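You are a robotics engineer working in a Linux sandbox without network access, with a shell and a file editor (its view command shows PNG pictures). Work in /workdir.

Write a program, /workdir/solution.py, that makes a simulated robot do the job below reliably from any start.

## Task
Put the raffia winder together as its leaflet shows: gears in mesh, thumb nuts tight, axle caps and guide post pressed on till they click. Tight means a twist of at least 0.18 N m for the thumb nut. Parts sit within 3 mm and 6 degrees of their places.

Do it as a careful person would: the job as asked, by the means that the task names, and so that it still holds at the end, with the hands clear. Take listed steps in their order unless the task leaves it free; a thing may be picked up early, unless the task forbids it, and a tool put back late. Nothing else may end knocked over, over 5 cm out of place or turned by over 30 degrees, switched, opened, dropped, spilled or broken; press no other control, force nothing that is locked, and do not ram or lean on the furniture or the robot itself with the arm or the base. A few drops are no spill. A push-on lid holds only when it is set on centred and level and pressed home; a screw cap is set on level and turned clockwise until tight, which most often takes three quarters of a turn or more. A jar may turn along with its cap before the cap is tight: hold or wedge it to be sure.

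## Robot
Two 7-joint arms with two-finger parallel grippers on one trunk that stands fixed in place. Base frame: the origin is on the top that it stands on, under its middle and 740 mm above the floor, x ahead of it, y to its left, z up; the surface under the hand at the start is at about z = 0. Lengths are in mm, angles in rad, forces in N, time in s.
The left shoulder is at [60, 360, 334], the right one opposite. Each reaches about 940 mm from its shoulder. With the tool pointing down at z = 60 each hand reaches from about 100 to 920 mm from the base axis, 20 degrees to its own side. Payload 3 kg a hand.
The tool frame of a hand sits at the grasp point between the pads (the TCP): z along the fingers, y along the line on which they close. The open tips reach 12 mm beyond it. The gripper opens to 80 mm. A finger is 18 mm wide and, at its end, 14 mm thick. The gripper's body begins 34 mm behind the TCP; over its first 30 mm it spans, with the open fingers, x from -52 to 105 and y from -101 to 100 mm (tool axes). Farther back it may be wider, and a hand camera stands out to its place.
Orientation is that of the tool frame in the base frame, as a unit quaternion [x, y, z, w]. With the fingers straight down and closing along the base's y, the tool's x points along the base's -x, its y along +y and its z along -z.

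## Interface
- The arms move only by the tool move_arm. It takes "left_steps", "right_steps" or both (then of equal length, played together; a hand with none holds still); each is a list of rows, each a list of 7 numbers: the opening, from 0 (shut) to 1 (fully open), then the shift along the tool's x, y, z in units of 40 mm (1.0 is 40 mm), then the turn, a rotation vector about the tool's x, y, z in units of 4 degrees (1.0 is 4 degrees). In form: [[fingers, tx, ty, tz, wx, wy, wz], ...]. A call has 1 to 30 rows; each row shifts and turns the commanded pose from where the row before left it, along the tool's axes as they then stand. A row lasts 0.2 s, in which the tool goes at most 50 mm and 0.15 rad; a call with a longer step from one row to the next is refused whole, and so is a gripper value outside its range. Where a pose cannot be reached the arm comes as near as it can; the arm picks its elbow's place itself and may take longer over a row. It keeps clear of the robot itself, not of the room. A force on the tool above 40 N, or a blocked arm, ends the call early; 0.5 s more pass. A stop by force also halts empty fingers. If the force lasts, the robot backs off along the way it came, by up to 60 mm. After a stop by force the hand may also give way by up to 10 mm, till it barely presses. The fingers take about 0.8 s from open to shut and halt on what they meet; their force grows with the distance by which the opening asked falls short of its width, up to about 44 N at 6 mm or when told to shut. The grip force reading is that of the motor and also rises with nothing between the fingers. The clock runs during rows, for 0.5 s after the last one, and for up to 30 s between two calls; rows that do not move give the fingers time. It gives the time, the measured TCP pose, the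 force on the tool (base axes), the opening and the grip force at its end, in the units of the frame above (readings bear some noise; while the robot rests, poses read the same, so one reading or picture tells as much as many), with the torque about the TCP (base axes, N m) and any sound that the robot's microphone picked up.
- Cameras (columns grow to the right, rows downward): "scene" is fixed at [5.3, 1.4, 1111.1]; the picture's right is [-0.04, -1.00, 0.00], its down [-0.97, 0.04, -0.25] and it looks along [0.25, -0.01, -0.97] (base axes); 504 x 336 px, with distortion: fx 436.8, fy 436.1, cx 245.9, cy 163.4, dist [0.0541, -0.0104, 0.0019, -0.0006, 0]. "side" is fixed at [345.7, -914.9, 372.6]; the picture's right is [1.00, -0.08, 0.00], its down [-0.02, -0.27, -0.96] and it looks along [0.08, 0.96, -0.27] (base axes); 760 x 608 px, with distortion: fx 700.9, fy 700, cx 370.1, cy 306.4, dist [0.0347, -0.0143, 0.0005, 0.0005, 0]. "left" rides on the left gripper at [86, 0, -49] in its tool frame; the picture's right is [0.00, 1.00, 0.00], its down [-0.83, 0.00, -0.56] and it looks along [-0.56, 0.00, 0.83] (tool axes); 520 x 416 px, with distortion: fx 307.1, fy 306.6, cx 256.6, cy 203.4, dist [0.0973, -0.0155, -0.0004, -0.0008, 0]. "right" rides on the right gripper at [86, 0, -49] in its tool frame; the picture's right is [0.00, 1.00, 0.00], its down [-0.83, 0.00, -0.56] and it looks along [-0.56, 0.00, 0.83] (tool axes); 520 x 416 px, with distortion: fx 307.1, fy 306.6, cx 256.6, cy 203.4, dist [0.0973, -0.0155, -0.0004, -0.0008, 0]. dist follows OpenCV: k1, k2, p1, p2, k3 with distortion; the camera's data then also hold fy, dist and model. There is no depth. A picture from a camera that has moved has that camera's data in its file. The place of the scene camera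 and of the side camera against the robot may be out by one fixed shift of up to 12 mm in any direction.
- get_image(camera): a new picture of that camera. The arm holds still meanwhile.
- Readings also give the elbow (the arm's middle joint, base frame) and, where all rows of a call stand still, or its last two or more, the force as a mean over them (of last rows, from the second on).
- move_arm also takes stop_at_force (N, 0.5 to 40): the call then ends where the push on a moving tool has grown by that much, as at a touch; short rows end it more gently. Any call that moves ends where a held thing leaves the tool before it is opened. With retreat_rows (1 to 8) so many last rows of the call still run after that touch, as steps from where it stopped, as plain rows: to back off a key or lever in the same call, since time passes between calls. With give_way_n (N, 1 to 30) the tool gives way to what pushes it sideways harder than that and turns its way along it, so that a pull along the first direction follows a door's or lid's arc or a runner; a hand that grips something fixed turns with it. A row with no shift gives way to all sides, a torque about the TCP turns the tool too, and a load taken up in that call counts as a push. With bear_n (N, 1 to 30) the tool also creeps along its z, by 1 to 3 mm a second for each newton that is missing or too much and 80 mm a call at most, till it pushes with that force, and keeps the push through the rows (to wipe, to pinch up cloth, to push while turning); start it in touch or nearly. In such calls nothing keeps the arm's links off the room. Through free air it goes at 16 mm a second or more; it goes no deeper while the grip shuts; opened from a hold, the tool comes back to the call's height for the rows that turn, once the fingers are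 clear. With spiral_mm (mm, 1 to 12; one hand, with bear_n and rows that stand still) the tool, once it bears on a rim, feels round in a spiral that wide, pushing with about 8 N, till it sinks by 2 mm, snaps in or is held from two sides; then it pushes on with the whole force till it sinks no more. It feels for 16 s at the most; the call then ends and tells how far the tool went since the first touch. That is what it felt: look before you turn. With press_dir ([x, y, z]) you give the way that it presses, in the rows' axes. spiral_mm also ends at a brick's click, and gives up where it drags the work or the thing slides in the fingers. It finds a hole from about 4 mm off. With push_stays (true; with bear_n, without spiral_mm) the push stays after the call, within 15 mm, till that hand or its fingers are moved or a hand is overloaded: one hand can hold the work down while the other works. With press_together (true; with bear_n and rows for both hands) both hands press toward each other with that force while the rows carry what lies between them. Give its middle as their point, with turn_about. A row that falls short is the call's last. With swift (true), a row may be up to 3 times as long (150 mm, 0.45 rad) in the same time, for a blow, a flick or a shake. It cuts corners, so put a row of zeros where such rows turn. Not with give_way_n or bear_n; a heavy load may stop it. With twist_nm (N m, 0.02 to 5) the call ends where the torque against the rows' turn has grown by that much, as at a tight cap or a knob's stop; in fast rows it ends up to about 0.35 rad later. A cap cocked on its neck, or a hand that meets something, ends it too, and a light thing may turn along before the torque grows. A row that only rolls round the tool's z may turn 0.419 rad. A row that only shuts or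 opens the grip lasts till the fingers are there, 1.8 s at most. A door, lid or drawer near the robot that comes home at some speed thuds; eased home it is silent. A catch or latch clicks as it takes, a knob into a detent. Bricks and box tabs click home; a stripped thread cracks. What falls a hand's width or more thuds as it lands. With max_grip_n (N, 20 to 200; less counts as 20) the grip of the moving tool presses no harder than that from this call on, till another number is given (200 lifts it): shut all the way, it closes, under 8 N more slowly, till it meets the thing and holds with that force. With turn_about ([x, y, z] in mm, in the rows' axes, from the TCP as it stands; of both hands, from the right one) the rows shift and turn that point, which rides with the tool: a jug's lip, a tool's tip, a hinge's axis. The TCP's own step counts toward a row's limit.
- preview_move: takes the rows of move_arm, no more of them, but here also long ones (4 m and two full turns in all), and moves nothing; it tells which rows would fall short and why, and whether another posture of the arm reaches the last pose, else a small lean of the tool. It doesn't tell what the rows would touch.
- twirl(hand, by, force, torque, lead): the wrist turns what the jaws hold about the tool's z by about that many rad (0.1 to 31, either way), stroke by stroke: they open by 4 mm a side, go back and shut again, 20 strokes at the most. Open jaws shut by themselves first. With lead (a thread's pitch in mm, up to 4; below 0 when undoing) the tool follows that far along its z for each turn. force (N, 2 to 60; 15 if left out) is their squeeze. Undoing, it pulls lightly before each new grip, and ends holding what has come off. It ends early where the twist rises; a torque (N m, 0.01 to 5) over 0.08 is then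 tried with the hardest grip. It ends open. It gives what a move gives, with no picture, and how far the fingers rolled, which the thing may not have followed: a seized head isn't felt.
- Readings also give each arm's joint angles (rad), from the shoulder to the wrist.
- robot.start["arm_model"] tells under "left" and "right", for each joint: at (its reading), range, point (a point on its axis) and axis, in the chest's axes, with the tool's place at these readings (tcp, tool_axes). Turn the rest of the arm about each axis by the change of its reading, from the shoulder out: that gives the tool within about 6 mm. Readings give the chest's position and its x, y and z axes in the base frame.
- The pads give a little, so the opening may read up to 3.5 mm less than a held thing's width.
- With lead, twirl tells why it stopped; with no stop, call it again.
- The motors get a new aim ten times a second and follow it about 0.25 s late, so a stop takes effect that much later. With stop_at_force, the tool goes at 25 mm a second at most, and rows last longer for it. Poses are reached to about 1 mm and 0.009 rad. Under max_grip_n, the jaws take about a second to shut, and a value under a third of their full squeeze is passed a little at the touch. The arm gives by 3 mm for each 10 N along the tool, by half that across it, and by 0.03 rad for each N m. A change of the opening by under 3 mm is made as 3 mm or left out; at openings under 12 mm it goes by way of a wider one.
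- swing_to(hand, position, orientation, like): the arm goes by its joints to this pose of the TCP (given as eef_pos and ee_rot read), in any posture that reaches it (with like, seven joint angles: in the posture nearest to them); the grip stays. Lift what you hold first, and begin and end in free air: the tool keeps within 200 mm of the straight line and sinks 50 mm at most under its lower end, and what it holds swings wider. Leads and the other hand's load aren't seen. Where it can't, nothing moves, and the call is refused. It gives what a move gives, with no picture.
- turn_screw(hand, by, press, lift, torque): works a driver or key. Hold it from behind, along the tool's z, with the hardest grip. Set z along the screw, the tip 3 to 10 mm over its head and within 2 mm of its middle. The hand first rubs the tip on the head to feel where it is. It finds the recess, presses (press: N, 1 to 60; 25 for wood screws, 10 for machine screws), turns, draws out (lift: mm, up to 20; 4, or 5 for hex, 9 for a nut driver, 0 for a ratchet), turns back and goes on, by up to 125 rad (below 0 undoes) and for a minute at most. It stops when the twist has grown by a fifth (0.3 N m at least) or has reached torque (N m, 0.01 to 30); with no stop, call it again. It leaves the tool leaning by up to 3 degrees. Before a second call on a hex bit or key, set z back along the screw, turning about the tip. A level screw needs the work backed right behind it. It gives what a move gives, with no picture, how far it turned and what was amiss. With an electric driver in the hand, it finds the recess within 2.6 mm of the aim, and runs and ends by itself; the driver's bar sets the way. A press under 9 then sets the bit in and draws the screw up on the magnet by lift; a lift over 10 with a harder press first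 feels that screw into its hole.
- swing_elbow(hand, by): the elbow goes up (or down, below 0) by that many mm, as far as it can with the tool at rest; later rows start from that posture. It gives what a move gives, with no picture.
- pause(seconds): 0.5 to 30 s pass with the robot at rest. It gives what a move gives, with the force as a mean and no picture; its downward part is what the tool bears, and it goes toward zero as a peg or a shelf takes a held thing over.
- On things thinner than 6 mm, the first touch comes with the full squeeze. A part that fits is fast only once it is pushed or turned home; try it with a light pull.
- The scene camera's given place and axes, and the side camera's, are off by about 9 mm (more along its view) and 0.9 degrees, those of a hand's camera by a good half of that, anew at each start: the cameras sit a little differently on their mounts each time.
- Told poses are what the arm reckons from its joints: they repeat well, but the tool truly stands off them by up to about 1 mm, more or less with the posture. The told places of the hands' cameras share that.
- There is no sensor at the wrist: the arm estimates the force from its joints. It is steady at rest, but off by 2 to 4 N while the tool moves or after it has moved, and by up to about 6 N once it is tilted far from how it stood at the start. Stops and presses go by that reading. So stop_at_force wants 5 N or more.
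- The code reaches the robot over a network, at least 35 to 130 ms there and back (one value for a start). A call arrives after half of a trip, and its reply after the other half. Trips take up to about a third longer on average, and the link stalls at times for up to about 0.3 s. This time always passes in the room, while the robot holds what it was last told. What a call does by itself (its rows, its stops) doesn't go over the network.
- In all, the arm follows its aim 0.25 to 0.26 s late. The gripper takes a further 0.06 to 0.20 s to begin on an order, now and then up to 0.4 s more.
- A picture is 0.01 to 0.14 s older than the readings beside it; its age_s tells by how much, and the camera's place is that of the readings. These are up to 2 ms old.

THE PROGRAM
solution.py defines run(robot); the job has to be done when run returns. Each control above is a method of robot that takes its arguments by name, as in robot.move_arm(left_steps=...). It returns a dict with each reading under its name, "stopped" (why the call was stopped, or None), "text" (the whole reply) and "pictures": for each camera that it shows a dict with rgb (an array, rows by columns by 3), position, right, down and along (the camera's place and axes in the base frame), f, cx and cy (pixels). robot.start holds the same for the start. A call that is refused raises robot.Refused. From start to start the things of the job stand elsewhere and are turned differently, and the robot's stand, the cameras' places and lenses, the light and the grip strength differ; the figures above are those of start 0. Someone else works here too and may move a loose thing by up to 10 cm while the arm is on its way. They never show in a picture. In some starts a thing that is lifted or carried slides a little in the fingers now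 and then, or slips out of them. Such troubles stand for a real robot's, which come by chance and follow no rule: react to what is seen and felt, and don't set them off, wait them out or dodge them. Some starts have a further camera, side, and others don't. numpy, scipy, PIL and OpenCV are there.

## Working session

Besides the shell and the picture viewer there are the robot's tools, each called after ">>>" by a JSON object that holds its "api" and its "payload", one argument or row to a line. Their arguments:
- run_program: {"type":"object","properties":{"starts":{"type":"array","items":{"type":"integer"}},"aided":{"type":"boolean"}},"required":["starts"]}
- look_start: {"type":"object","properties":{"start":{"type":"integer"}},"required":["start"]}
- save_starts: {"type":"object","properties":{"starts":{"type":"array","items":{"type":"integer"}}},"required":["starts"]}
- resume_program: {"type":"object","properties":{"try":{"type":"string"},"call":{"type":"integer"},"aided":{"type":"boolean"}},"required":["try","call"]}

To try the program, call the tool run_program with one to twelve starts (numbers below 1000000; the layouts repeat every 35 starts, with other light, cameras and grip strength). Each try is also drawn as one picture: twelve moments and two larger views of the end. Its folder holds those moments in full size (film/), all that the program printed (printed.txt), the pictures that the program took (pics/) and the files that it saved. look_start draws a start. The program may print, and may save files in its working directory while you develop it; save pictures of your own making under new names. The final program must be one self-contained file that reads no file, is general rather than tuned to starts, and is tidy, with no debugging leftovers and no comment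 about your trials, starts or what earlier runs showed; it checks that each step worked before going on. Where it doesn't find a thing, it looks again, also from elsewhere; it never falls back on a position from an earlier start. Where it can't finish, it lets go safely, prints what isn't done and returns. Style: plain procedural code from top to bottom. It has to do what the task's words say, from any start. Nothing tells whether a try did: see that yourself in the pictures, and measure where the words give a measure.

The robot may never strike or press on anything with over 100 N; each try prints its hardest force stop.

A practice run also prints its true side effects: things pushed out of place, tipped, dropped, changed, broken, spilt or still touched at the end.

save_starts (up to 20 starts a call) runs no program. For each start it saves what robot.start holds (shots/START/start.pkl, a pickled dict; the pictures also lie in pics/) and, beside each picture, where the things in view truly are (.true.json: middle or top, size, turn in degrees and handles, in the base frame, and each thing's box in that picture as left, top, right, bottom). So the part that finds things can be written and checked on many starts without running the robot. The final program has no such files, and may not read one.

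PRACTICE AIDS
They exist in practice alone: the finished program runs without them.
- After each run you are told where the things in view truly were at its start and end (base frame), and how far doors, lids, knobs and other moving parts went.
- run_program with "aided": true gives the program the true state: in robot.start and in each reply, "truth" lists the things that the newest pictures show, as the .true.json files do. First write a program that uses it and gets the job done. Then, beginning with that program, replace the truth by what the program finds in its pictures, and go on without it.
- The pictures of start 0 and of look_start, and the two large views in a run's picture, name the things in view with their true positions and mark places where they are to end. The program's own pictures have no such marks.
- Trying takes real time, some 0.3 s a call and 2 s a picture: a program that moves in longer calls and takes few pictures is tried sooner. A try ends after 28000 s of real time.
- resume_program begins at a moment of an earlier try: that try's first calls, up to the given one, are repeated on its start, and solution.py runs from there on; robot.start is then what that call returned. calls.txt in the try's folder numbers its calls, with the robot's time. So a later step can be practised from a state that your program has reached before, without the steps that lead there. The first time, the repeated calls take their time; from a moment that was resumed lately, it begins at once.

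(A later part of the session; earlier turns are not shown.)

View /workdir/v/a.png

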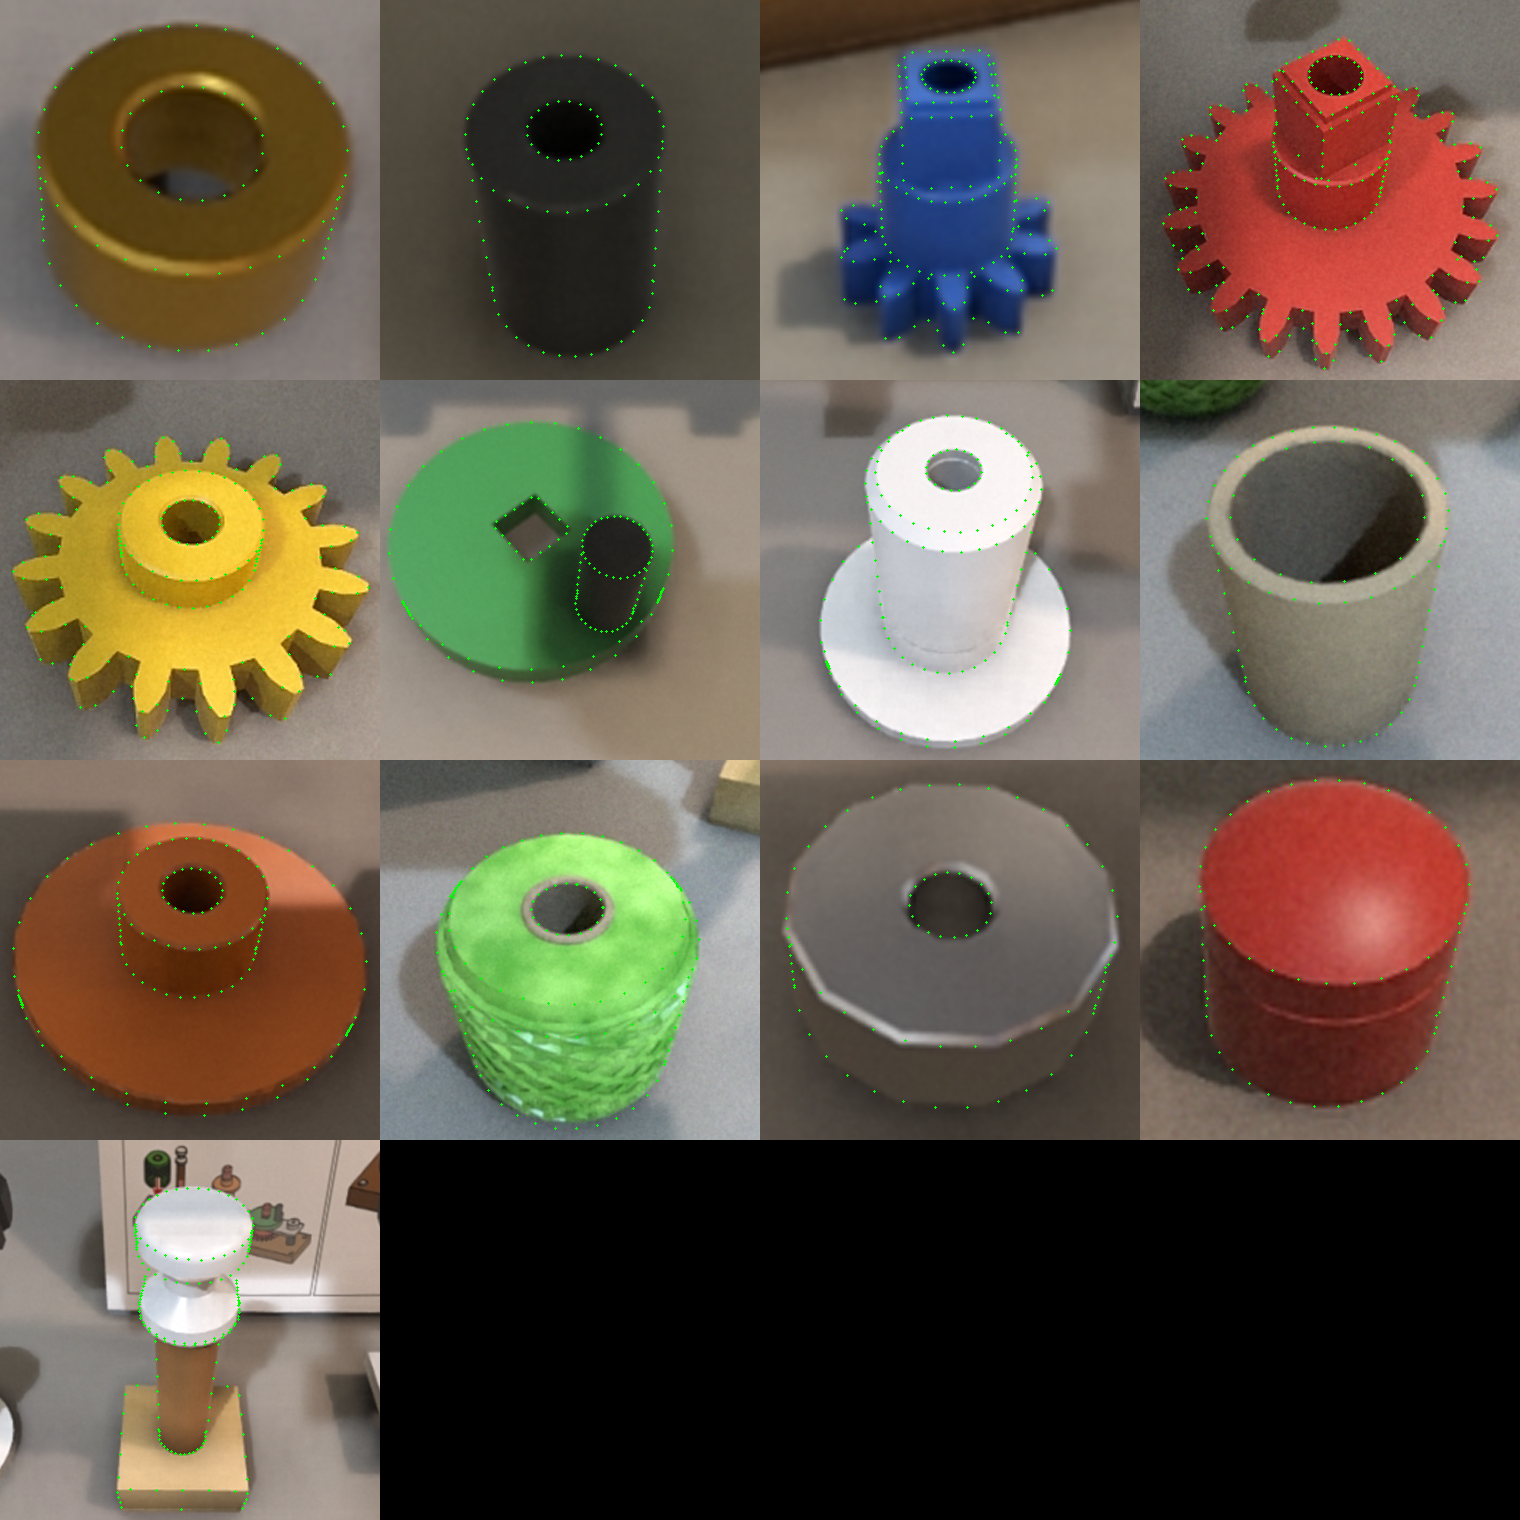

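```bash
cd /workdir && ls && wc -l *.py && cat lib0.py kin.py
```

```text
ba0.py
ba1.py
cams.pkl
ex.py
ex2.py
kin.py
lib0.py
mont.py
pics
reach.py
runs
shots
solution.py
start0
t.py
v
vis0.py
vis1.py
   64 ba0.py
   57 ba1.py
   46 ex.py
   45 ex2.py
   27 kin.py
   30 lib0.py
   14 mont.py
   17 reach.py
  180 solution.py
   33 t.py
   69 vis0.py
   67 vis1.py
  649 total
import numpy as np, cv2, pickle, json, time
from scipy.spatial.transform import Rotation as Rot
np.set_printoptions(suppress=True, precision=2, linewidth=200)

def Kmat(p): return np.array([[p['f'],0,p['cx']],[0,p.get('fy',p['f']),p['cy']],[0,0,1.]])
def rays(p, uv):
    uv=np.asarray(uv,float).reshape(-1,1,2)
    n=cv2.undistortPoints(uv,Kmat(p),np.array(p['dist'],float)).reshape(-1,2)
    return n[:,:1]*np.array(p['right'])+n[:,1:]*np.array(p['down'])+np.array(p['along'])
def onplane(p,uv,z):
    d=rays(p,uv); o=np.array(p['position'])
    return o+d*((z-o[2])/d[:,2:3])
def proj(p,X):
    X=np.asarray(X,float).reshape(-1,3)-np.array(p['position'])
    c=np.stack([X@np.array(p['right']),X@np.array(p['down']),X@np.array(p['along'])],1)
    return cv2.projectPoints(c,np.zeros(3),np.zeros(3),Kmat(p),np.array(p['dist'],float))[0].reshape(-1,2)
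def pose(r,h): return np.array(r[h+'_eef_pos'],float), Rot.from_quat(r[h+'_ee_rot']).as_matrix()
DOWN=np.diag([-1.,1,-1])
def Rz(a): return Rot.from_euler('z',a,degrees=True).as_matrix()
def Ry(a): return Rot.from_euler('y',a,degrees=True).as_matrix()
def Rx(a): return Rot.from_euler('x',a,degrees=True).as_matrix()
def rows_to(p0,R0,p1,R1,g,step=45,ang=0.14):
    rv=Rot.from_matrix(R0.T@R1).as_rotvec()
    n=int(max(1,np.ceil(np.linalg.norm(p1-p0)/step),np.ceil(np.linalg.norm(rv)/ang)))
    out=[];R=R0
    for i in range(n):
        d=R.T@(p1-p0)/n
        out.append([g,*(d/40),*(np.degrees(rv/n)/4)])
        R=R@Rot.from_rotvec(rv/n).as_matrix()
    return [[float(x) for x in r] for r in out]
from lib0 import *
def skew(a): return np.array([[0,-a[2],a[1]],[a[2],0,-a[0]],[-a[1],a[0],0.]])
def rot(v): return cv2.Rodrigues(np.asarray(v,float))[0]
def rotvec(R): return Rot.from_matrix(R).as_rotvec()
def arm(start,h):
    m=start['arm_model'][h]; c=np.array(start['chest position'])
    ax=np.array(m['axis']); ax/=np.linalg.norm(ax,axis=1)[:,None]
    return dict(at=np.array(m['at']),lim=np.array(m['range']),pt=np.array(m['point'])+c,ax=ax,tcp=np.array(m['tcp'])+c,R=Rot.from_matrix(np.array(m['tool_axes']).T).as_matrix())
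def fk(A,q):
    R=np.eye(3);t=np.zeros(3);P=[];X=[]
    for i in range(7):
        p=R@A['pt'][i]+t;a=R@A['ax'][i];P.append(p);X.append(a)
        Q=rot(a*(q[i]-A['at'][i]));R=Q@R;t=Q@(t-p)+p
    return R@A['tcp']+t,R@A['R'],np.array(P),np.array(X)
def ik(A,p,R,q,it=60,m=0.03):
    q=np.array(q,float)
    for _ in range(it):
        p0,R0,P,X=fk(A,q)
        e=np.r_[(p-p0)/300,rotvec(R@R0.T)]
        J=np.vstack([np.cross(X,p0-P).T/300,X.T,np.eye(7)[2]*0.05])
        e=np.r_[e,-q[2]*0.05]
        d=np.linalg.solve(J.T@J+1e-4*np.eye(7),J.T@e)
        d*=min(1,0.4/np.abs(d).max())
        q=np.clip(q+d,A['lim'][:,0]+m,A['lim'][:,1]-m)
        if np.abs(d).max()<1e-4: break
    p0,R0,P,X=fk(A,q)
    return q,np.linalg.norm(p-p0)+300*np.linalg.norm(rotvec(R@R0.T))
```

```bash
cd /workdir && cat ex.py ex2.py vis0.py
```

```text
W={}
SH={'left':np.array([60,360.]),'right':np.array([60,-360.])}
SG={'left':-1,'right':1}
def init(robot):
    W.update(robot=robot,r=robot.start,log=[],cmd={h:pose(robot.start,h) for h in SH},g={h:robot.start[h+'_grip_width']/80 for h in SH},A={h:arm(robot.start,h) for h in SH})
    for h in SH: W['g'][h]=min(1,W['g'][h])
def call(name,**k):
    r=getattr(W['robot'],name)(**k)
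    if 't' in r: W['r']=r
    return r
def mv(h,pts,g=None,step=45,ang=0.14,still=0,**k):
    if g is not None: W['g'][h]=g/80
    p0,R0=W['cmd'][h];rows=[]
    for p,R in pts:
        p=np.array(p,float);R=R0 if R is None else R
        rows+=rows_to(p0,R0,p,R,W['g'][h],step,ang);p0,R0=p,R
    rows+=[[W['g'][h],0,0,0,0,0,0]]*still
    W['cmd'][h]=(p0,R0)
    for i in range(0,len(rows),30):
        r=call('move_arm',**{h+'_steps':rows[i:i+30]},**k)
        if r['stopped']: break
    p1,R1=pose(r,h)
    if r['stopped'] or np.linalg.norm(p1-p0)>3 or 'bear_n' in k:
        if not k: print('!! short',h,p0,p1,r['stopped'],r['text'].split('\n')[-1])
        W['cmd'][h]=(p1,R1)
    return r
def grip(h,g,**k): return mv(h,[],g=g,still=1,**k)
def snap(h,name,cam=None):
    cam=cam or h
    q=call('get_image',camera=cam)
    W['log'].append(dict(name=name,hand=cam,pic=q['pictures'][cam],truth=q.get('truth'),r={k:v for k,v in W['r'].items() if k!='pictures'}))
    return q['pictures'][cam]
def solve(h,p,R):
    A=W['A'][h];d=np.array(p)[:2]-SH[h];az=np.arctan2(d[1],d[0])*SG[h]
    c=[ik(A,np.array(p,float),R,[az,0,0,2.3,k5,0.8,k]) for k in (-2.5,0,1.5) for k5 in (0,1,-1)]
    return min(c,key=lambda x:round(x[1])+0.1*abs(x[0][2])+0.01*abs(x[0][4]))
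def swing(h,p,R):
    q,e=solve(h,p,R)
    try:
        r=call('swing_to',hand=h,position=[float(x) for x in p],orientation=[float(x) for x in Rot.from_matrix(R).as_quat()],like=[float(x) for x in q])
        W['cmd'][h]=(np.array(p,float),R)
        print('swing',h,np.array(p),e,q,np.array(r[h+'_joint angles']),pose(r,h)[0]-p,r['stopped'])
        return True
    except W['robot'].Refused as ex:
        print('refused',h,p,e,ex); return False
def save(): pickle.dump(W['log'],open('log.pkl','wb'))
def wrap(a): return (a+180)%360-180
def axes(yaw,tilt=0): return Rz(yaw)@Ry(-tilt)@DOWN
def polar(h,p,R):
    d=p[:2]-SH[h];az=np.degrees(np.arctan2(d[1],d[0]))
    Q=Rz(-az)@R@DOWN
    ax=np.cross([0,0,1.],Q[:,2]);n=np.linalg.norm(ax)
    lean=ax/max(n,1e-9)*np.arctan2(n,Q[2,2])
    S=rot(-lean)@Q
    rel=SG[h]*np.degrees(np.arctan2(S[1,0],S[0,0]))
    return np.array([az,np.linalg.norm(d),p[2],wrap(rel-45)+45,*np.degrees(lean[:2])])
def unpolar(h,c):
    az=np.radians(c[0])
    return np.array([*(SH[h]+c[1]*np.array([np.cos(az),np.sin(az)])),c[2]]),Rz(c[0])@rot(np.radians([c[4],c[5],0]))@Rz(SG[h]*c[3])@DOWN
def span(r,z,lean):
    a=np.radians(lean)
    return np.hypot(r+207*np.sin(a)-88*np.cos(a),z+207*np.cos(a)+88*np.sin(a)-334)
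def eased(c):
    c=c.copy()
    while span(c[1],c[2],c[5])<236 and c[5]<60: c[5]+=0.5
    while span(c[1],c[2],c[5])>706 and c[5]>-45: c[5]-=0.5
    return c
def route(h,a,b,H):
    a=polar(h,*a);b=polar(h,*b);a1=a.copy();b1=b.copy();a1[2]=max(H,a[2]);b1[2]=max(H,b[2])
    out=[]
    for u,v in ((a,a1),(a1,b1),(b1,b)):
        d=np.abs(v-u)
        L=max(np.linalg.norm([np.radians(d[0])*max(u[1],v[1]),d[1],d[2]])/42,(abs(v[0]-u[0]+SG[h]*(v[3]-u[3]))+np.hypot(d[4],d[5]))/7.5)
        if L<0.02: continue
        n=int(np.ceil(L))
        out+=[unpolar(h,eased(u+(v-u)*(i+1)/n)) for i in range(n)]
    return out
def travel(h,p,R,H=170,g=None):
    pts=route(h,W['cmd'][h],(np.array(p,float),R),H)
    if pts: return mv(h,pts,g=g,step=49,ang=0.148)
def park(h):
    travel(h,*unpolar(h,np.array([-SG[h]*50,420,330,0,0,0])),H=330)
def prev(h,pts):
    p0,R0=W['cmd'][h];rows=[]
    for p,R in pts:
        rows+=rows_to(p0,R0,p,R,W['g'][h],400,1.0);p0,R0=p,R
    return W['robot'].preview_move(**{h+'_steps':rows})['text']
def aim(h,target,yaw,dist,tilt=0):
    R=axes(yaw,tilt)
    return np.array(target,float)-R@(np.array([86,0,-49])+dist*np.array([-0.56,0,0.83])),R
def azim(h,p): d=np.array(p)[:2]-SH[h]; return np.degrees(np.arctan2(d[1],d[0]))
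from kin import *
from scipy.optimize import least_squares
def unit(v): return v/np.linalg.norm(v,axis=-1,keepdims=True)
def make_view(pic,tool=None,opening=80):
    M=Rot.from_matrix(np.array([pic['right'],pic['down'],pic['along']])).as_matrix()
    img=cv2.GaussianBlur(np.sqrt(pic['rgb'].astype(np.float32)+8)*16,(0,0),0.7)
    return dict(rgb=pic['rgb'],img=img,o0=np.array(pic['position'],float),M0=M,o=np.array(pic['position'],float),M=M,lens=(pic['f'],pic['fy'],pic['cx'],pic['cy'],*pic['dist']),tool=tool,opening=opening)
def corrected(v,fix):
    return dict(v,o=v['o0']+fix[:3]@v['M0'],M=rot(fix[3:6]/100)@v['M0'])
def project(v,X):
    c=(X-v['o'])@v['M'].T
    f,fy,cx,cy,k1,k2,p1,p2,k3=v['lens']
    z=np.maximum(c[...,2],1e-3)
    x=np.clip(c[...,0]/z,-1.3,1.3);y=np.clip(c[...,1]/z,-1.3,1.3);r2=x*x+y*y
    k=1+r2*(k1+r2*(k2+r2*k3))
    return np.stack([f*(x*k+2*p1*x*y+p2*(r2+2*x*x))+cx,fy*(y*k+p1*(r2+2*y*y)+2*p2*x*y)+cy],-1)
def sample(img,uv):
    uv=uv.astype(np.float32);sh=uv.shape[:-1]
    m=uv.reshape(-1,sh[-1],2)
    return cv2.remap(img,m,None,cv2.INTER_CUBIC,borderMode=cv2.BORDER_REPLICATE).reshape(*sh,-1)
def behind_box(P,eye,lo,hi):
    d=eye-P;d=np.where(np.abs(d)<1e-9,1e-9,d)
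    a=(np.array(lo)-P)/d;b=(np.array(hi)-P)/d
    return np.maximum(np.minimum(a,b).max(1),0)<np.minimum(np.maximum(a,b).min(1),1)
def finger_hidden(v,X,m=2):
    if v['tool'] is None: return np.zeros(len(X),bool)
    p,R=v['tool'];P=(X-p)@R;eye=(v['o']-p)@R;g=v['opening']/2
    P=P.copy();Q=P*[1,-1,1]
    out=np.zeros(len(X),bool)
    for A,e in ((P,eye),(Q,eye*[1,-1,1])):
        out|=behind_box(A,e,[-9-m,g-m,-8-m],[9+m,g+14+m,12.3+m])|behind_box(A,e,[-11-m,g+6-m,-40],[11+m,g+28+m,-4+m])
    return out
def ring(c,r,n=24):
    a=(np.arange(n)+0.5)*2*np.pi/n;u=np.stack([np.cos(a),np.sin(a),0*a],1)
    return np.array(c,float)+r*u,np.stack([-u[:,1],u[:,0],0*a],1)
def line(a,b,n):
    a=np.array(a,float);b=np.array(b,float);t=(np.arange(n)+0.5)/n
    return a+t[:,None]*(b-a),np.tile(unit(b-a),(n,1))
def flanks(eye,c,z0,z1,r0,r1,n):
    d=eye[:2]-np.array(c);D=np.linalg.norm(d);k=(r1-r0)/(z1-z0)
    q=np.clip((r0+k*(eye[2]-z0))/D,-1,1)
    out=[]
    for s in (1,-1):
        a=np.arctan2(d[1],d[0])+s*np.arccos(q);u=np.array([np.cos(a),np.sin(a)])
        out.append(line([*(c+r0*u),z0],[*(c+r1*u),z1],n))
    return out
def join(L): return np.vstack([x[0] for x in L]),np.vstack([x[1] for x in L])
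def measure(v,X,T,reach):
    uv=project(v,X);t=unit(project(v,X+0.2*T)-uv+1e-9);n=t[:,::-1]*[1,-1]
    s=np.arange(-reach-1,reach+1.01,0.5)
    prof=sum(sample(v['img'],uv[:,None]+s[None,:,None]*n[:,None]+k*t[:,None]) for k in (-1,0,1))/3
    g=np.linalg.norm(prof[:,2:]-prof[:,:-2],axis=2)/np.sqrt(3);s=s[1:-1]
    peak=(g[:,1:-1]>=g[:,2:])&(g[:,1:-1]>g[:,:-2])
    i=np.argmax(peak*np.sqrt(g[:,1:-1])*np.exp(-(s[1:-1]/reach)**2),1)+1;j=np.arange(len(X))
    a,b,c=g[j,i-1],g[j,i],g[j,i+1]
    off=s[i]+0.25*np.clip((a-c)/np.minimum(a-2*b+c,-1e-6),-1,1)
    w=peak.any(1)*b*b/(b*b+16)
    return uv+off[:,None]*n,n,w,off
def inside(v,X,m=4):
    uv=project(v,X);H,Wd=v['rgb'].shape[:2]
    return (uv[:,0]>m)&(uv[:,1]>m)&(uv[:,0]<Wd-1-m)&(uv[:,1]<H-1-m)&((X-v['o'])@v['M'][2]>10)
def draw(v,X,scale=2,col=(0,255,0),im=None):
    if im is None: im=cv2.resize(v['rgb'],None,fx=scale,fy=scale,interpolation=cv2.INTER_CUBIC)
    for u in project(v,X): cv2.circle(im,(int(round((u[0]+.5)*scale-.5)),int(round((u[1]+.5)*scale-.5))),1,col,-1)
    return im
def logview(l):
    h=l['hand']
    if h=='scene': return make_view(l['pic'])
    return make_view(l['pic'],pose(l['r'],h),l['r'][h+'_grip_width'])
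```

```bash
cd /workdir && cat ba0.py vis1.py ba1.py mont.py
```

```text
from vis0 import *; from mont import *
import sys
G0=dict(L0=-185,L1=185,Wd=42,top=18,sx=32,sy0=-176,sy1=176,sr=3.5,hy=98,hr=5,wy=148,wr=5.4,wt=78,s1=52,s2=-158,sr_=3,st=62,ty=-2,tt=138,shy=-41,sht=45,my=-95,mt=82,ar=4,tipr=2,
 gx=115,gy=0,gL=120,gW=22,g1=105,g2=51,g3=-42,g4=-105,gr=3.2,gR=11.5)
keys=list(G0)
def model(G,eye,coarse=False):
    if coarse:
        w=G['Wd'];a,b=G['L0'],G['L1'];z=lambda c:0 if c else G['top']
        return join([line([-w,a,z(eye[0]<-w)],[-w,b,z(eye[0]<-w)],40),line([w,a,z(eye[0]>w)],[w,b,z(eye[0]>w)],40),line([-w,a,z(eye[1]<a)],[w,a,z(eye[1]<a)],20),line([-w,b,z(eye[1]>b)],[w,b,z(eye[1]>b)],20)])
    z=G['top'];w=G['Wd'];a,b=G['L0'],G['L1']
    E=[line([-w,a,z],[-w,b,z],40),line([w,a,z],[w,b,z],40),line([-w,a,z],[w,a,z],16),line([-w,b,z],[w,b,z],16),ring([0,G['hy'],z],G['hr'],20)]
    for sx in (-1,1):
        for y in (G['sy0'],G['sy1']): E.append(ring([sx*G['sx'],y,z+0.3],G['sr'],10))
    for y,r,t in ((G['wy'],G['wr'],G['wt']),(G['s1'],G['sr_'],G['st']),(G['s2'],G['sr_'],G['st']),(G['ty'],G['ar'],G['tt']),(G['shy'],G['ar'],G['sht']),(G['my'],G['ar'],G['mt'])):
        E+=flanks(eye,np.array([0,y]),z+6,t-5,r,r,10)
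    gx,gy,L,w=G['gx'],G['gy'],G['gL'],G['gW'];z=17
    E+=[line([gx+w,gy-L,z],[gx+w,gy+L,z],24),line([gx-w,gy-L,z],[gx-w,gy+L,z],24),line([gx-w,gy-L,z],[gx+w,gy-L,z],8),line([gx-w,gy+L,z],[gx+w,gy+L,z],8)]
    for k,r in (('g1','gr'),('g2','gR'),('g3','gR'),('g4','gr')): E.append(ring([gx,gy+G[k],z],G[r],12))
    return join(E)
def run(runs,free):
    V=[]
    for ri,f in enumerate(runs):
        L=pickle.load(open(f+'/log.pkl','rb'))
        g=[x for x in json.load(open('shots/%s/pics/000_scene.true.json'%f.split('start')[1]))['things'] if x['name']=='gear guard'][0]
        for l in L:
            if l['name'] in ('base','guard','baseside'):
                v=logview(l);lg=np.log(cv2.GaussianBlur(v['rgb'].astype(np.float32),(0,0),1.2)+6);c=lg[...,0]-lg[...,2];c-=np.percentile(c,25);v['wood']=np.clip(c,0.35,0.65)*300;v['c']=2*ri+(l['hand']=='right');v['kit']=np.array([g['centre'][0]-115,g['centre'][1],0.]);V.append(v)
    nc=2*len(runs);G=dict(G0)
    cam=np.zeros((nc,9));pv=np.zeros((len(V),6))
    def world(G,c,v,eye=None):
        R=Rz(c[8]/2);o=v['kit']+[c[6],c[7],0]
        X,T=model(G,(v['o0']-o)@R if it<4 else (v['o']-o)@R,it<4)
        return X@R.T+o,T@R.T
    for it,(reach,fg) in enumerate([(30,0),(20,0),(12,0),(6,0),(5,0),(4,1),(4,1),(3,1),(3,1),(2,1),(2,1),(2,1)]):
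        n=len(keys);N=n+nc*9+len(V)*6
        H=np.zeros((N,N));B=np.zeros(N);rms=[]
        for i,v in enumerate(V):
            def f(x):
                Gx={k:G[k]+x[j] for j,k in enumerate(keys)};c=cam[v['c']]+x[n:n+9]
                vv=corrected(v,c[:6]+pv[i]+x[n+9:]);X,T=world(Gx,c,vv);return vv,X,T
            x0=np.zeros(n+15);vv,X,T=f(x0)
            ok=inside(vv,X)&~finger_hidden(vv,X,6 if it<3 else 2)
            tg,nr,w,off=measure(dict(vv,img=v['wood']) if it<4 else vv,X,T,reach);w=w*ok/(1+(off/(0.35*reach))**2)
            J=np.zeros((len(X),n+15));u0=project(vv,X)
            for j in range(0 if fg else n,n+9):
                x=x0.copy();x[j]=0.01;v2,X2,_=f(x);J[:,j]=((project(v2,X2)-u0)*nr).sum(1)/0.01
            J[:,n+9:]=J[:,n:n+6]
            idx=np.r_[np.arange(n),n+v['c']*9+np.arange(9),n+nc*9+i*6+np.arange(6)]
            H[np.ix_(idx,idx)]+=J.T@(J*w[:,None])/0.25;B[idx]+=J.T@(w*off)/0.25
            rms.append(np.sqrt((w*off**2).sum()/w.sum()))
        sg=np.r_[[5 if k in free else 1e-3 for k in keys],np.tile([6,6,9,1,1,1,.7,.7,.3],nc),np.tile([.3,.3,.3,.05,.05,.05] if it>2 else [.01]*6,len(V))]
        cur=np.r_[[G[k]-G0[k] for k in keys],cam.ravel(),pv.ravel()]
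        d=np.linalg.solve(H+np.diag(1/sg**2),B-cur/sg**2)
        for j,k in enumerate(keys): G[k]+=d[j]
        cam+=d[n:n+nc*9].reshape(-1,9);pv+=d[n+nc*9:].reshape(-1,6)
        print(it,np.mean(rms).round(3),np.max(rms).round(3))
    print({k:round(float(x),2) for k,x in G.items()});print(cam);print('per view',pv.std(0))
    ims=[]
    for i in (0,3,5,14):
        v=V[i];c=cam[v['c']];vv=corrected(v,c[:6]+pv[i]);X,T=world(G,c,vv);ims.append(draw(vv,X[inside(vv,X)&~finger_hidden(vv,X)],1.5)[::-1,::-1])
    mont(ims,'v/a.png',2)
    pickle.dump(dict(zip(runs,cam.reshape(-1,2,9))),open('cams.pkl','wb'))
if __name__=='__main__':
    run(['runs/008_start4','runs/008_start18','runs/008_start28','runs/005_start0'],set(keys)-{'wt','st','tt','sht','mt','tipr','ty'})
from vis0 import *
def polygon(n): 
    a=(np.arange(n)+0.5)*2*np.pi/n
    return np.stack([np.cos(a),np.sin(a)],1)/np.cos(np.pi/n)
def toothed(n,root=3.75,tip=2.7,wr=2.3,wp=2.05,wt=0.8,ph=0):
    r=1.5*n
    half=[(r-root,wr),(r,wp),(r+tip,wt)]
    pts=[(q,-w/q) for q,w in half]+[(q,w/q) for q,w in half[::-1]]
    return np.array([[q*np.cos(a+(k+ph)*2*np.pi/n),q*np.sin(a+(k+ph)*2*np.pi/n)] for k in range(n) for q,a in pts])/(r+tip)
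def rim(c,z,r,form,n=None):
    if form is None: return ring([*c,z],r,n or 32)
    P=np.c_[form*r+c,np.full(len(form),z)]
    k=1 if len(form)>12 else 2 if len(form)>4 else 5
    a=P;b=np.roll(P,-1,0);t=(np.arange(k)+0.5)/k
    return (a[:,None]+t[None,:,None]*(b-a)[:,None]).reshape(-1,3),np.repeat(unit(b-a),k,0)
def sec(z0,z1,r0,r1=None,form=None,c=(0,0),rims=(1,1)):
    s=dict(z0=z0,z1=z1,r0=r0,r1=r0 if r1 is None else r1,form=form,c=np.array(c,float),rims=rims)
    return s
def covered(secs,P,eye):
    t=np.array([0.8,1.6,2.6,4,6,8,11,14,18,22,27,33,40,48,58,70])
    Q=P[:,None]+t[None,:,None]*unit(eye-P)[:,None]
    out=np.zeros(Q.shape[:2],bool)
    for s in secs:
        m=(Q[...,2]>s['z0']+0.1)&(Q[...,2]<s['z1']-0.1)
        q=Q[m];d=q[:,:2]-s['c'];r=s['r0']+(s['r1']-s['r0'])*(q[:,2]-s['z0'])/(s['z1']-s['z0'])
        if s['form'] is not None:
            f=s['form'];f=np.vstack([f,(f+np.roll(f,1,0))/2])
            r=r*np.interp(np.arctan2(d[:,1],d[:,0]),np.arctan2(f[:,1],f[:,0]),np.hypot(*f.T),period=2*np.pi)
        out[m]|=np.hypot(d[:,0],d[:,1])<r-0.25
    return out.any(1)
def edges(secs,holes,eye):
    E=[]
    for s in secs:
        if s['rims'][0]: E.append(rim(s['c'],s['z0'],s['r0'],s['form']))
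        if s['rims'][1]: E.append(rim(s['c'],s['z1'],s['r1'],s['form']))
        if s['z1']-s['z0']<3.5: continue
        if s['form'] is None or len(s['form'])==12: E+=flanks(eye,s['c'],s['z0'],s['z1'],s['r0'],s['r1'],8)
        elif len(s['form'])==4: E+=[line([*(f*s['r0']),s['z0']],[*(f*s['r1']),s['z1']],4) for f in s['form']]
    for z,r,form in holes: E.append(rim(np.zeros(2),z,r,form,20))
    return join(E)
SQ=polygon(4)
def gear(n,G): return sec(0,G['t'],1.5*n+G['tip'],form=toothed(n,G['root'],G['tip'],G['wr'],G['wp'],G['wt'],0.5*(n==16)))
GT=dict(t=10,root=3.75,tip=2.7,wr=2.3,wp=2.05,wt=0.8)
def drive(n): return lambda G:([gear(n,G),sec(G['t'],G['h'],G['hr']),sec(G['h'],G['s'],G['sq'],form=SQ),sec(G['s'],G['top'],G['sq2'],form=SQ,rims=(0,1))],[(G['top'],G['b'],None)])
DEF={
'brass bush':(dict(r=9.5,h=10,b=4.5),lambda G:([sec(0,G['h'],G['r'])],[(G['h'],G['b'],None)])),
'pillar':(dict(r=9,h=29,b=3.5),lambda G:([sec(0,G['h'],G['r'])],[(G['h'],G['b'],None)])),
'small gear':(dict(GT,h=25,hr=10,s=38,sq=7,top=40,sq2=6,b=4.3),drive(10)),
'large gear':(dict(GT,h=25,hr=10,s=38,sq=7,top=40,sq2=6,b=4.3),drive(20)),
'middle gear':(dict(GT,h=18,hr=10,b=4.3),lambda G:([gear(16,G),sec(G['t'],G['h'],G['hr'])],[(G['h'],G['b'],None)])),
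'hand wheel':(dict(r=36,t=10,sq=7.4,hx=26,hr=6.5,h=38),lambda G:([sec(0,G['t'],G['r']),sec(G['t'],G['h'],G['hr'],c=(G['hx'],0))],[(G['t'],G['sq'],SQ)])),
'reel':(dict(R=28,t=4,r=14,c=50.5,h=53,r2=12,b=4.4),lambda G:([sec(0,G['t'],G['R']),sec(G['t'],G['c'],G['r']),sec(G['c'],G['h'],G['r'],G['r2'],rims=(0,1))],[(G['h'],G['b'],None)])),
'card core':(dict(r=18,h=48,b=15),lambda G:([sec(0,G['h'],G['r'])],[(G['h'],G['b'],None)])),
'top flange':(dict(R=28,t=5,r=11,h=17,b=4.4),lambda G:([sec(0,G['t'],G['R']),sec(G['t'],G['h'],G['r'])],[(G['h'],G['b'],None)])),
'small raffia spool':(dict(r=25,z0=3,z1=46,h=50,r2=22,b=6.5,b2=8),lambda G:([sec(G['z0'],G['z1'],G['r']),sec(G['z1'],G['h'],G['r'],G['r2'],rims=(0,1))],[(G['h'],G['b'],None),(G['h'],G['b2'],None)])),
'thumb nut':(dict(r=12.7,z0=3,h=14,b=3.2),lambda G:([sec(G['z0'],G['h'],G['r'])],[(G['h'],G['b'],None)])),
'cap':(dict(r=9,h=17),lambda G:([sec(0,G['h'],G['r'])],[])),
'post':(dict(t=16,sq=20,r=8,z1=70,R=11,z2=73,z3=79,rn=5,z4=86,z5=92,R2=11),lambda G:([sec(0,G['t'],G['sq'],form=SQ),sec(G['t'],G['z1'],G['r']),sec(G['z1'],G['z2'],G['R']),sec(G['z2'],G['z3'],G['R'],G['rn'],rims=(0,0)),sec(G['z4'],G['z5'],G['R2'])],[])),
}
def field(v,s=1.0):
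    img=v['img'];gx=cv2.Sobel(img,cv2.CV_32F,1,0,scale=1/8);gy=cv2.Sobel(img,cv2.CV_32F,0,1,scale=1/8)
    a=(gx*gx).mean(2);b=(gy*gy).mean(2);c=(gx*gy).mean(2)
    return cv2.GaussianBlur(np.dstack([a-b,2*c])/(a+b+4)[...,None],(0,0),s)
def escore(v,X,T):
    uv=project(v,X);t=unit(project(v,X+0.2*T)-uv+1e-9)
    F=sample(v['F'],uv[None] if uv.ndim==2 else uv)
    return -(F[...,0]*(t[...,0]**2-t[...,1]**2)+F[...,1]*2*t[...,0]*t[...,1]).mean(-1)
from vis1 import *; from mont import *
import sys,re,os
def truth_of(f):
    T=json.load(open('shots/%s/pics/000_scene.true.json'%f.split('start')[1]))['things']
    g=[x for x in T if x['name']=='gear guard'][0]
    T.append(dict(name='post',centre=[g['centre'][0]-15,g['centre'][1]+185,0],yaw=0))
    if f.endswith('start0'): T.append(dict(name='cap',centre=[434,-239,0],yaw=0))
    return T
def fitpart(name,C,fixed=()):
    G0,fn=DEF[name];keys=list(G0);G=dict(G0);V=[];I=[]
    for f in C:
        L=pickle.load(open(f+'/log.pkl','rb'))
        for x in truth_of(f):
            if x['name']!=name or (f.endswith('start4') and name=='pillar' and x['centre'][0]==202): continue
            p=np.array([*x['centre'][:2],0.])
            for l in L:
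                if l['hand']=='scene': continue
                v=make_view(l['pic']) if 0 else None
                pc=l['pic'];d=np.linalg.norm(pc['position']-p)
                if d>260: continue
                v=corrected(logview(l),C[f][int(l['hand']=='right')][:6])
                if not inside(v,p[None]+[0,0,10],40)[0] or finger_hidden(v,p[None]+[0,0,10],15)[0]: continue
                v['F']=field(v)
                S,Hh=fn(G);R=Rz(x['yaw']);eye=(v['o']-p)@R;X,T=edges(S,Hh,eye);m=~covered(S,X,eye);X=X[m];T=T[m]
                gs=np.array([[a,b,0] for a in np.arange(-4,4.1,.5) for b in np.arange(-4,4.1,.5)])
                sc=escore(v,(X@R.T+p)[None]+gs[:,None],(T@R.T)[None]);k=sc.argmax()
                if sc[k]<0.2: continue
                v['pose']=np.array([*(p+gs[k]),x['yaw']]);v['p0']=v['pose'].copy();v['d']=d;v['sc']=sc[k];v['tr']=np.array([*p,x['yaw']]);V.append(v)
    V=sorted(V,key=lambda v:v['d'])[:14]
    n=len(keys)
    def pts(G,ps,v):
        S,Hh=fn(G);R=Rz(ps[3]);eye=(v['o']-ps[:3])@R;X,T=edges(S,Hh,eye);return X@R.T+ps[:3],T@R.T,(S,X,eye)
    for it,reach in enumerate([4,4,3,3,2.5,2.5,2,2,2]):
        N=n+4*len(V);H=np.zeros((N,N));B=np.zeros(N);rms=[]
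        for i,v in enumerate(V):
            X,T,c=pts(G,v['pose'],v);ok=~covered(*c)&inside(v,X)&~finger_hidden(v,X);v['X']=X[ok]
            tg,nr,w,off=measure(v,X,T,reach);w=w*ok/(1+(off/(0.35*reach))**2);u0=project(v,X)
            J=np.zeros((len(X),n+4))
            for j in range(n+4):
                x=np.zeros(n+4);x[j]=0.01
                X2=pts({k:G[k]+x[a] for a,k in enumerate(keys)},v['pose']+x[n:],v)[0]
                if len(X2)==len(X): J[:,j]=((project(v,X2)-u0)*nr).sum(1)/0.01
            idx=np.r_[np.arange(n),n+4*i+np.arange(4)]
            H[np.ix_(idx,idx)]+=J.T@(J*w[:,None])/0.25;B[idx]+=J.T@(w*off)/0.25;rms.append(np.sqrt((w*off**2).sum()/w.sum()))
        sg=np.r_[[1e-3 if k in fixed else 2 for k in keys],np.tile([3,3,.25,5],len(V))]
        cur=np.r_[[G[k]-G0[k] for k in keys],np.concatenate([v['pose']-v['p0'] for v in V])]
        d=np.linalg.solve(H+np.diag(1/sg**2),B-cur/sg**2)
        for j,k in enumerate(keys): G[k]+=d[j]
        for i,v in enumerate(V): v['pose']+=d[n+4*i:n+4*i+4]
    E=np.array([v['pose']-v['tr'] for v in V])
    print(name,len(V),np.mean(rms).round(2),{k:round(float(x),2) for k,x in G.items()},'err',E.mean(0),E.std(0),'sc',np.mean([v['sc'] for v in V]).round(2))
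    v=V[0];c=project(v,v['X']).mean(0);s=max(np.abs(project(v,v['X'])-c).max()+6,30);k=190/s
    im=draw(v,v['X'],k);a=((c-s)*k).astype(int).clip(0)
    return im[a[1]:a[1]+380,a[0]:a[0]+380][::-1,::-1]
if __name__=='__main__':
    C=pickle.load(open('cams.pkl','rb'))
    mont([fitpart(n,C) for n in DEF],'v/a.png',4)
import cv2,numpy as np
def mont(ims,fn,cols=3,scale=1.0,labels=None):
    out=[]
    for i,im in enumerate(ims):
        im=np.ascontiguousarray(im)
        if scale!=1: im=cv2.resize(im,None,fx=scale,fy=scale,interpolation=cv2.INTER_CUBIC if scale>1 else cv2.INTER_AREA)
        else: im=im.copy()
        if labels: cv2.putText(im,str(labels[i]),(4,16),0,0.5,(255,0,255),1,cv2.LINE_AA)
        out.append(im)
    H=max(o.shape[0] for o in out);W=max(o.shape[1] for o in out)
    out=[np.pad(o,((0,H-o.shape[0]),(0,W-o.shape[1]),(0,0))) for o in out]
    while len(out)%cols: out.append(out[0]*0)
    g=np.vstack([np.hstack(out[i:i+cols]) for i in range(0,len(out),cols)])
    cv2.imwrite(fn,g[:,:,::-1])
```

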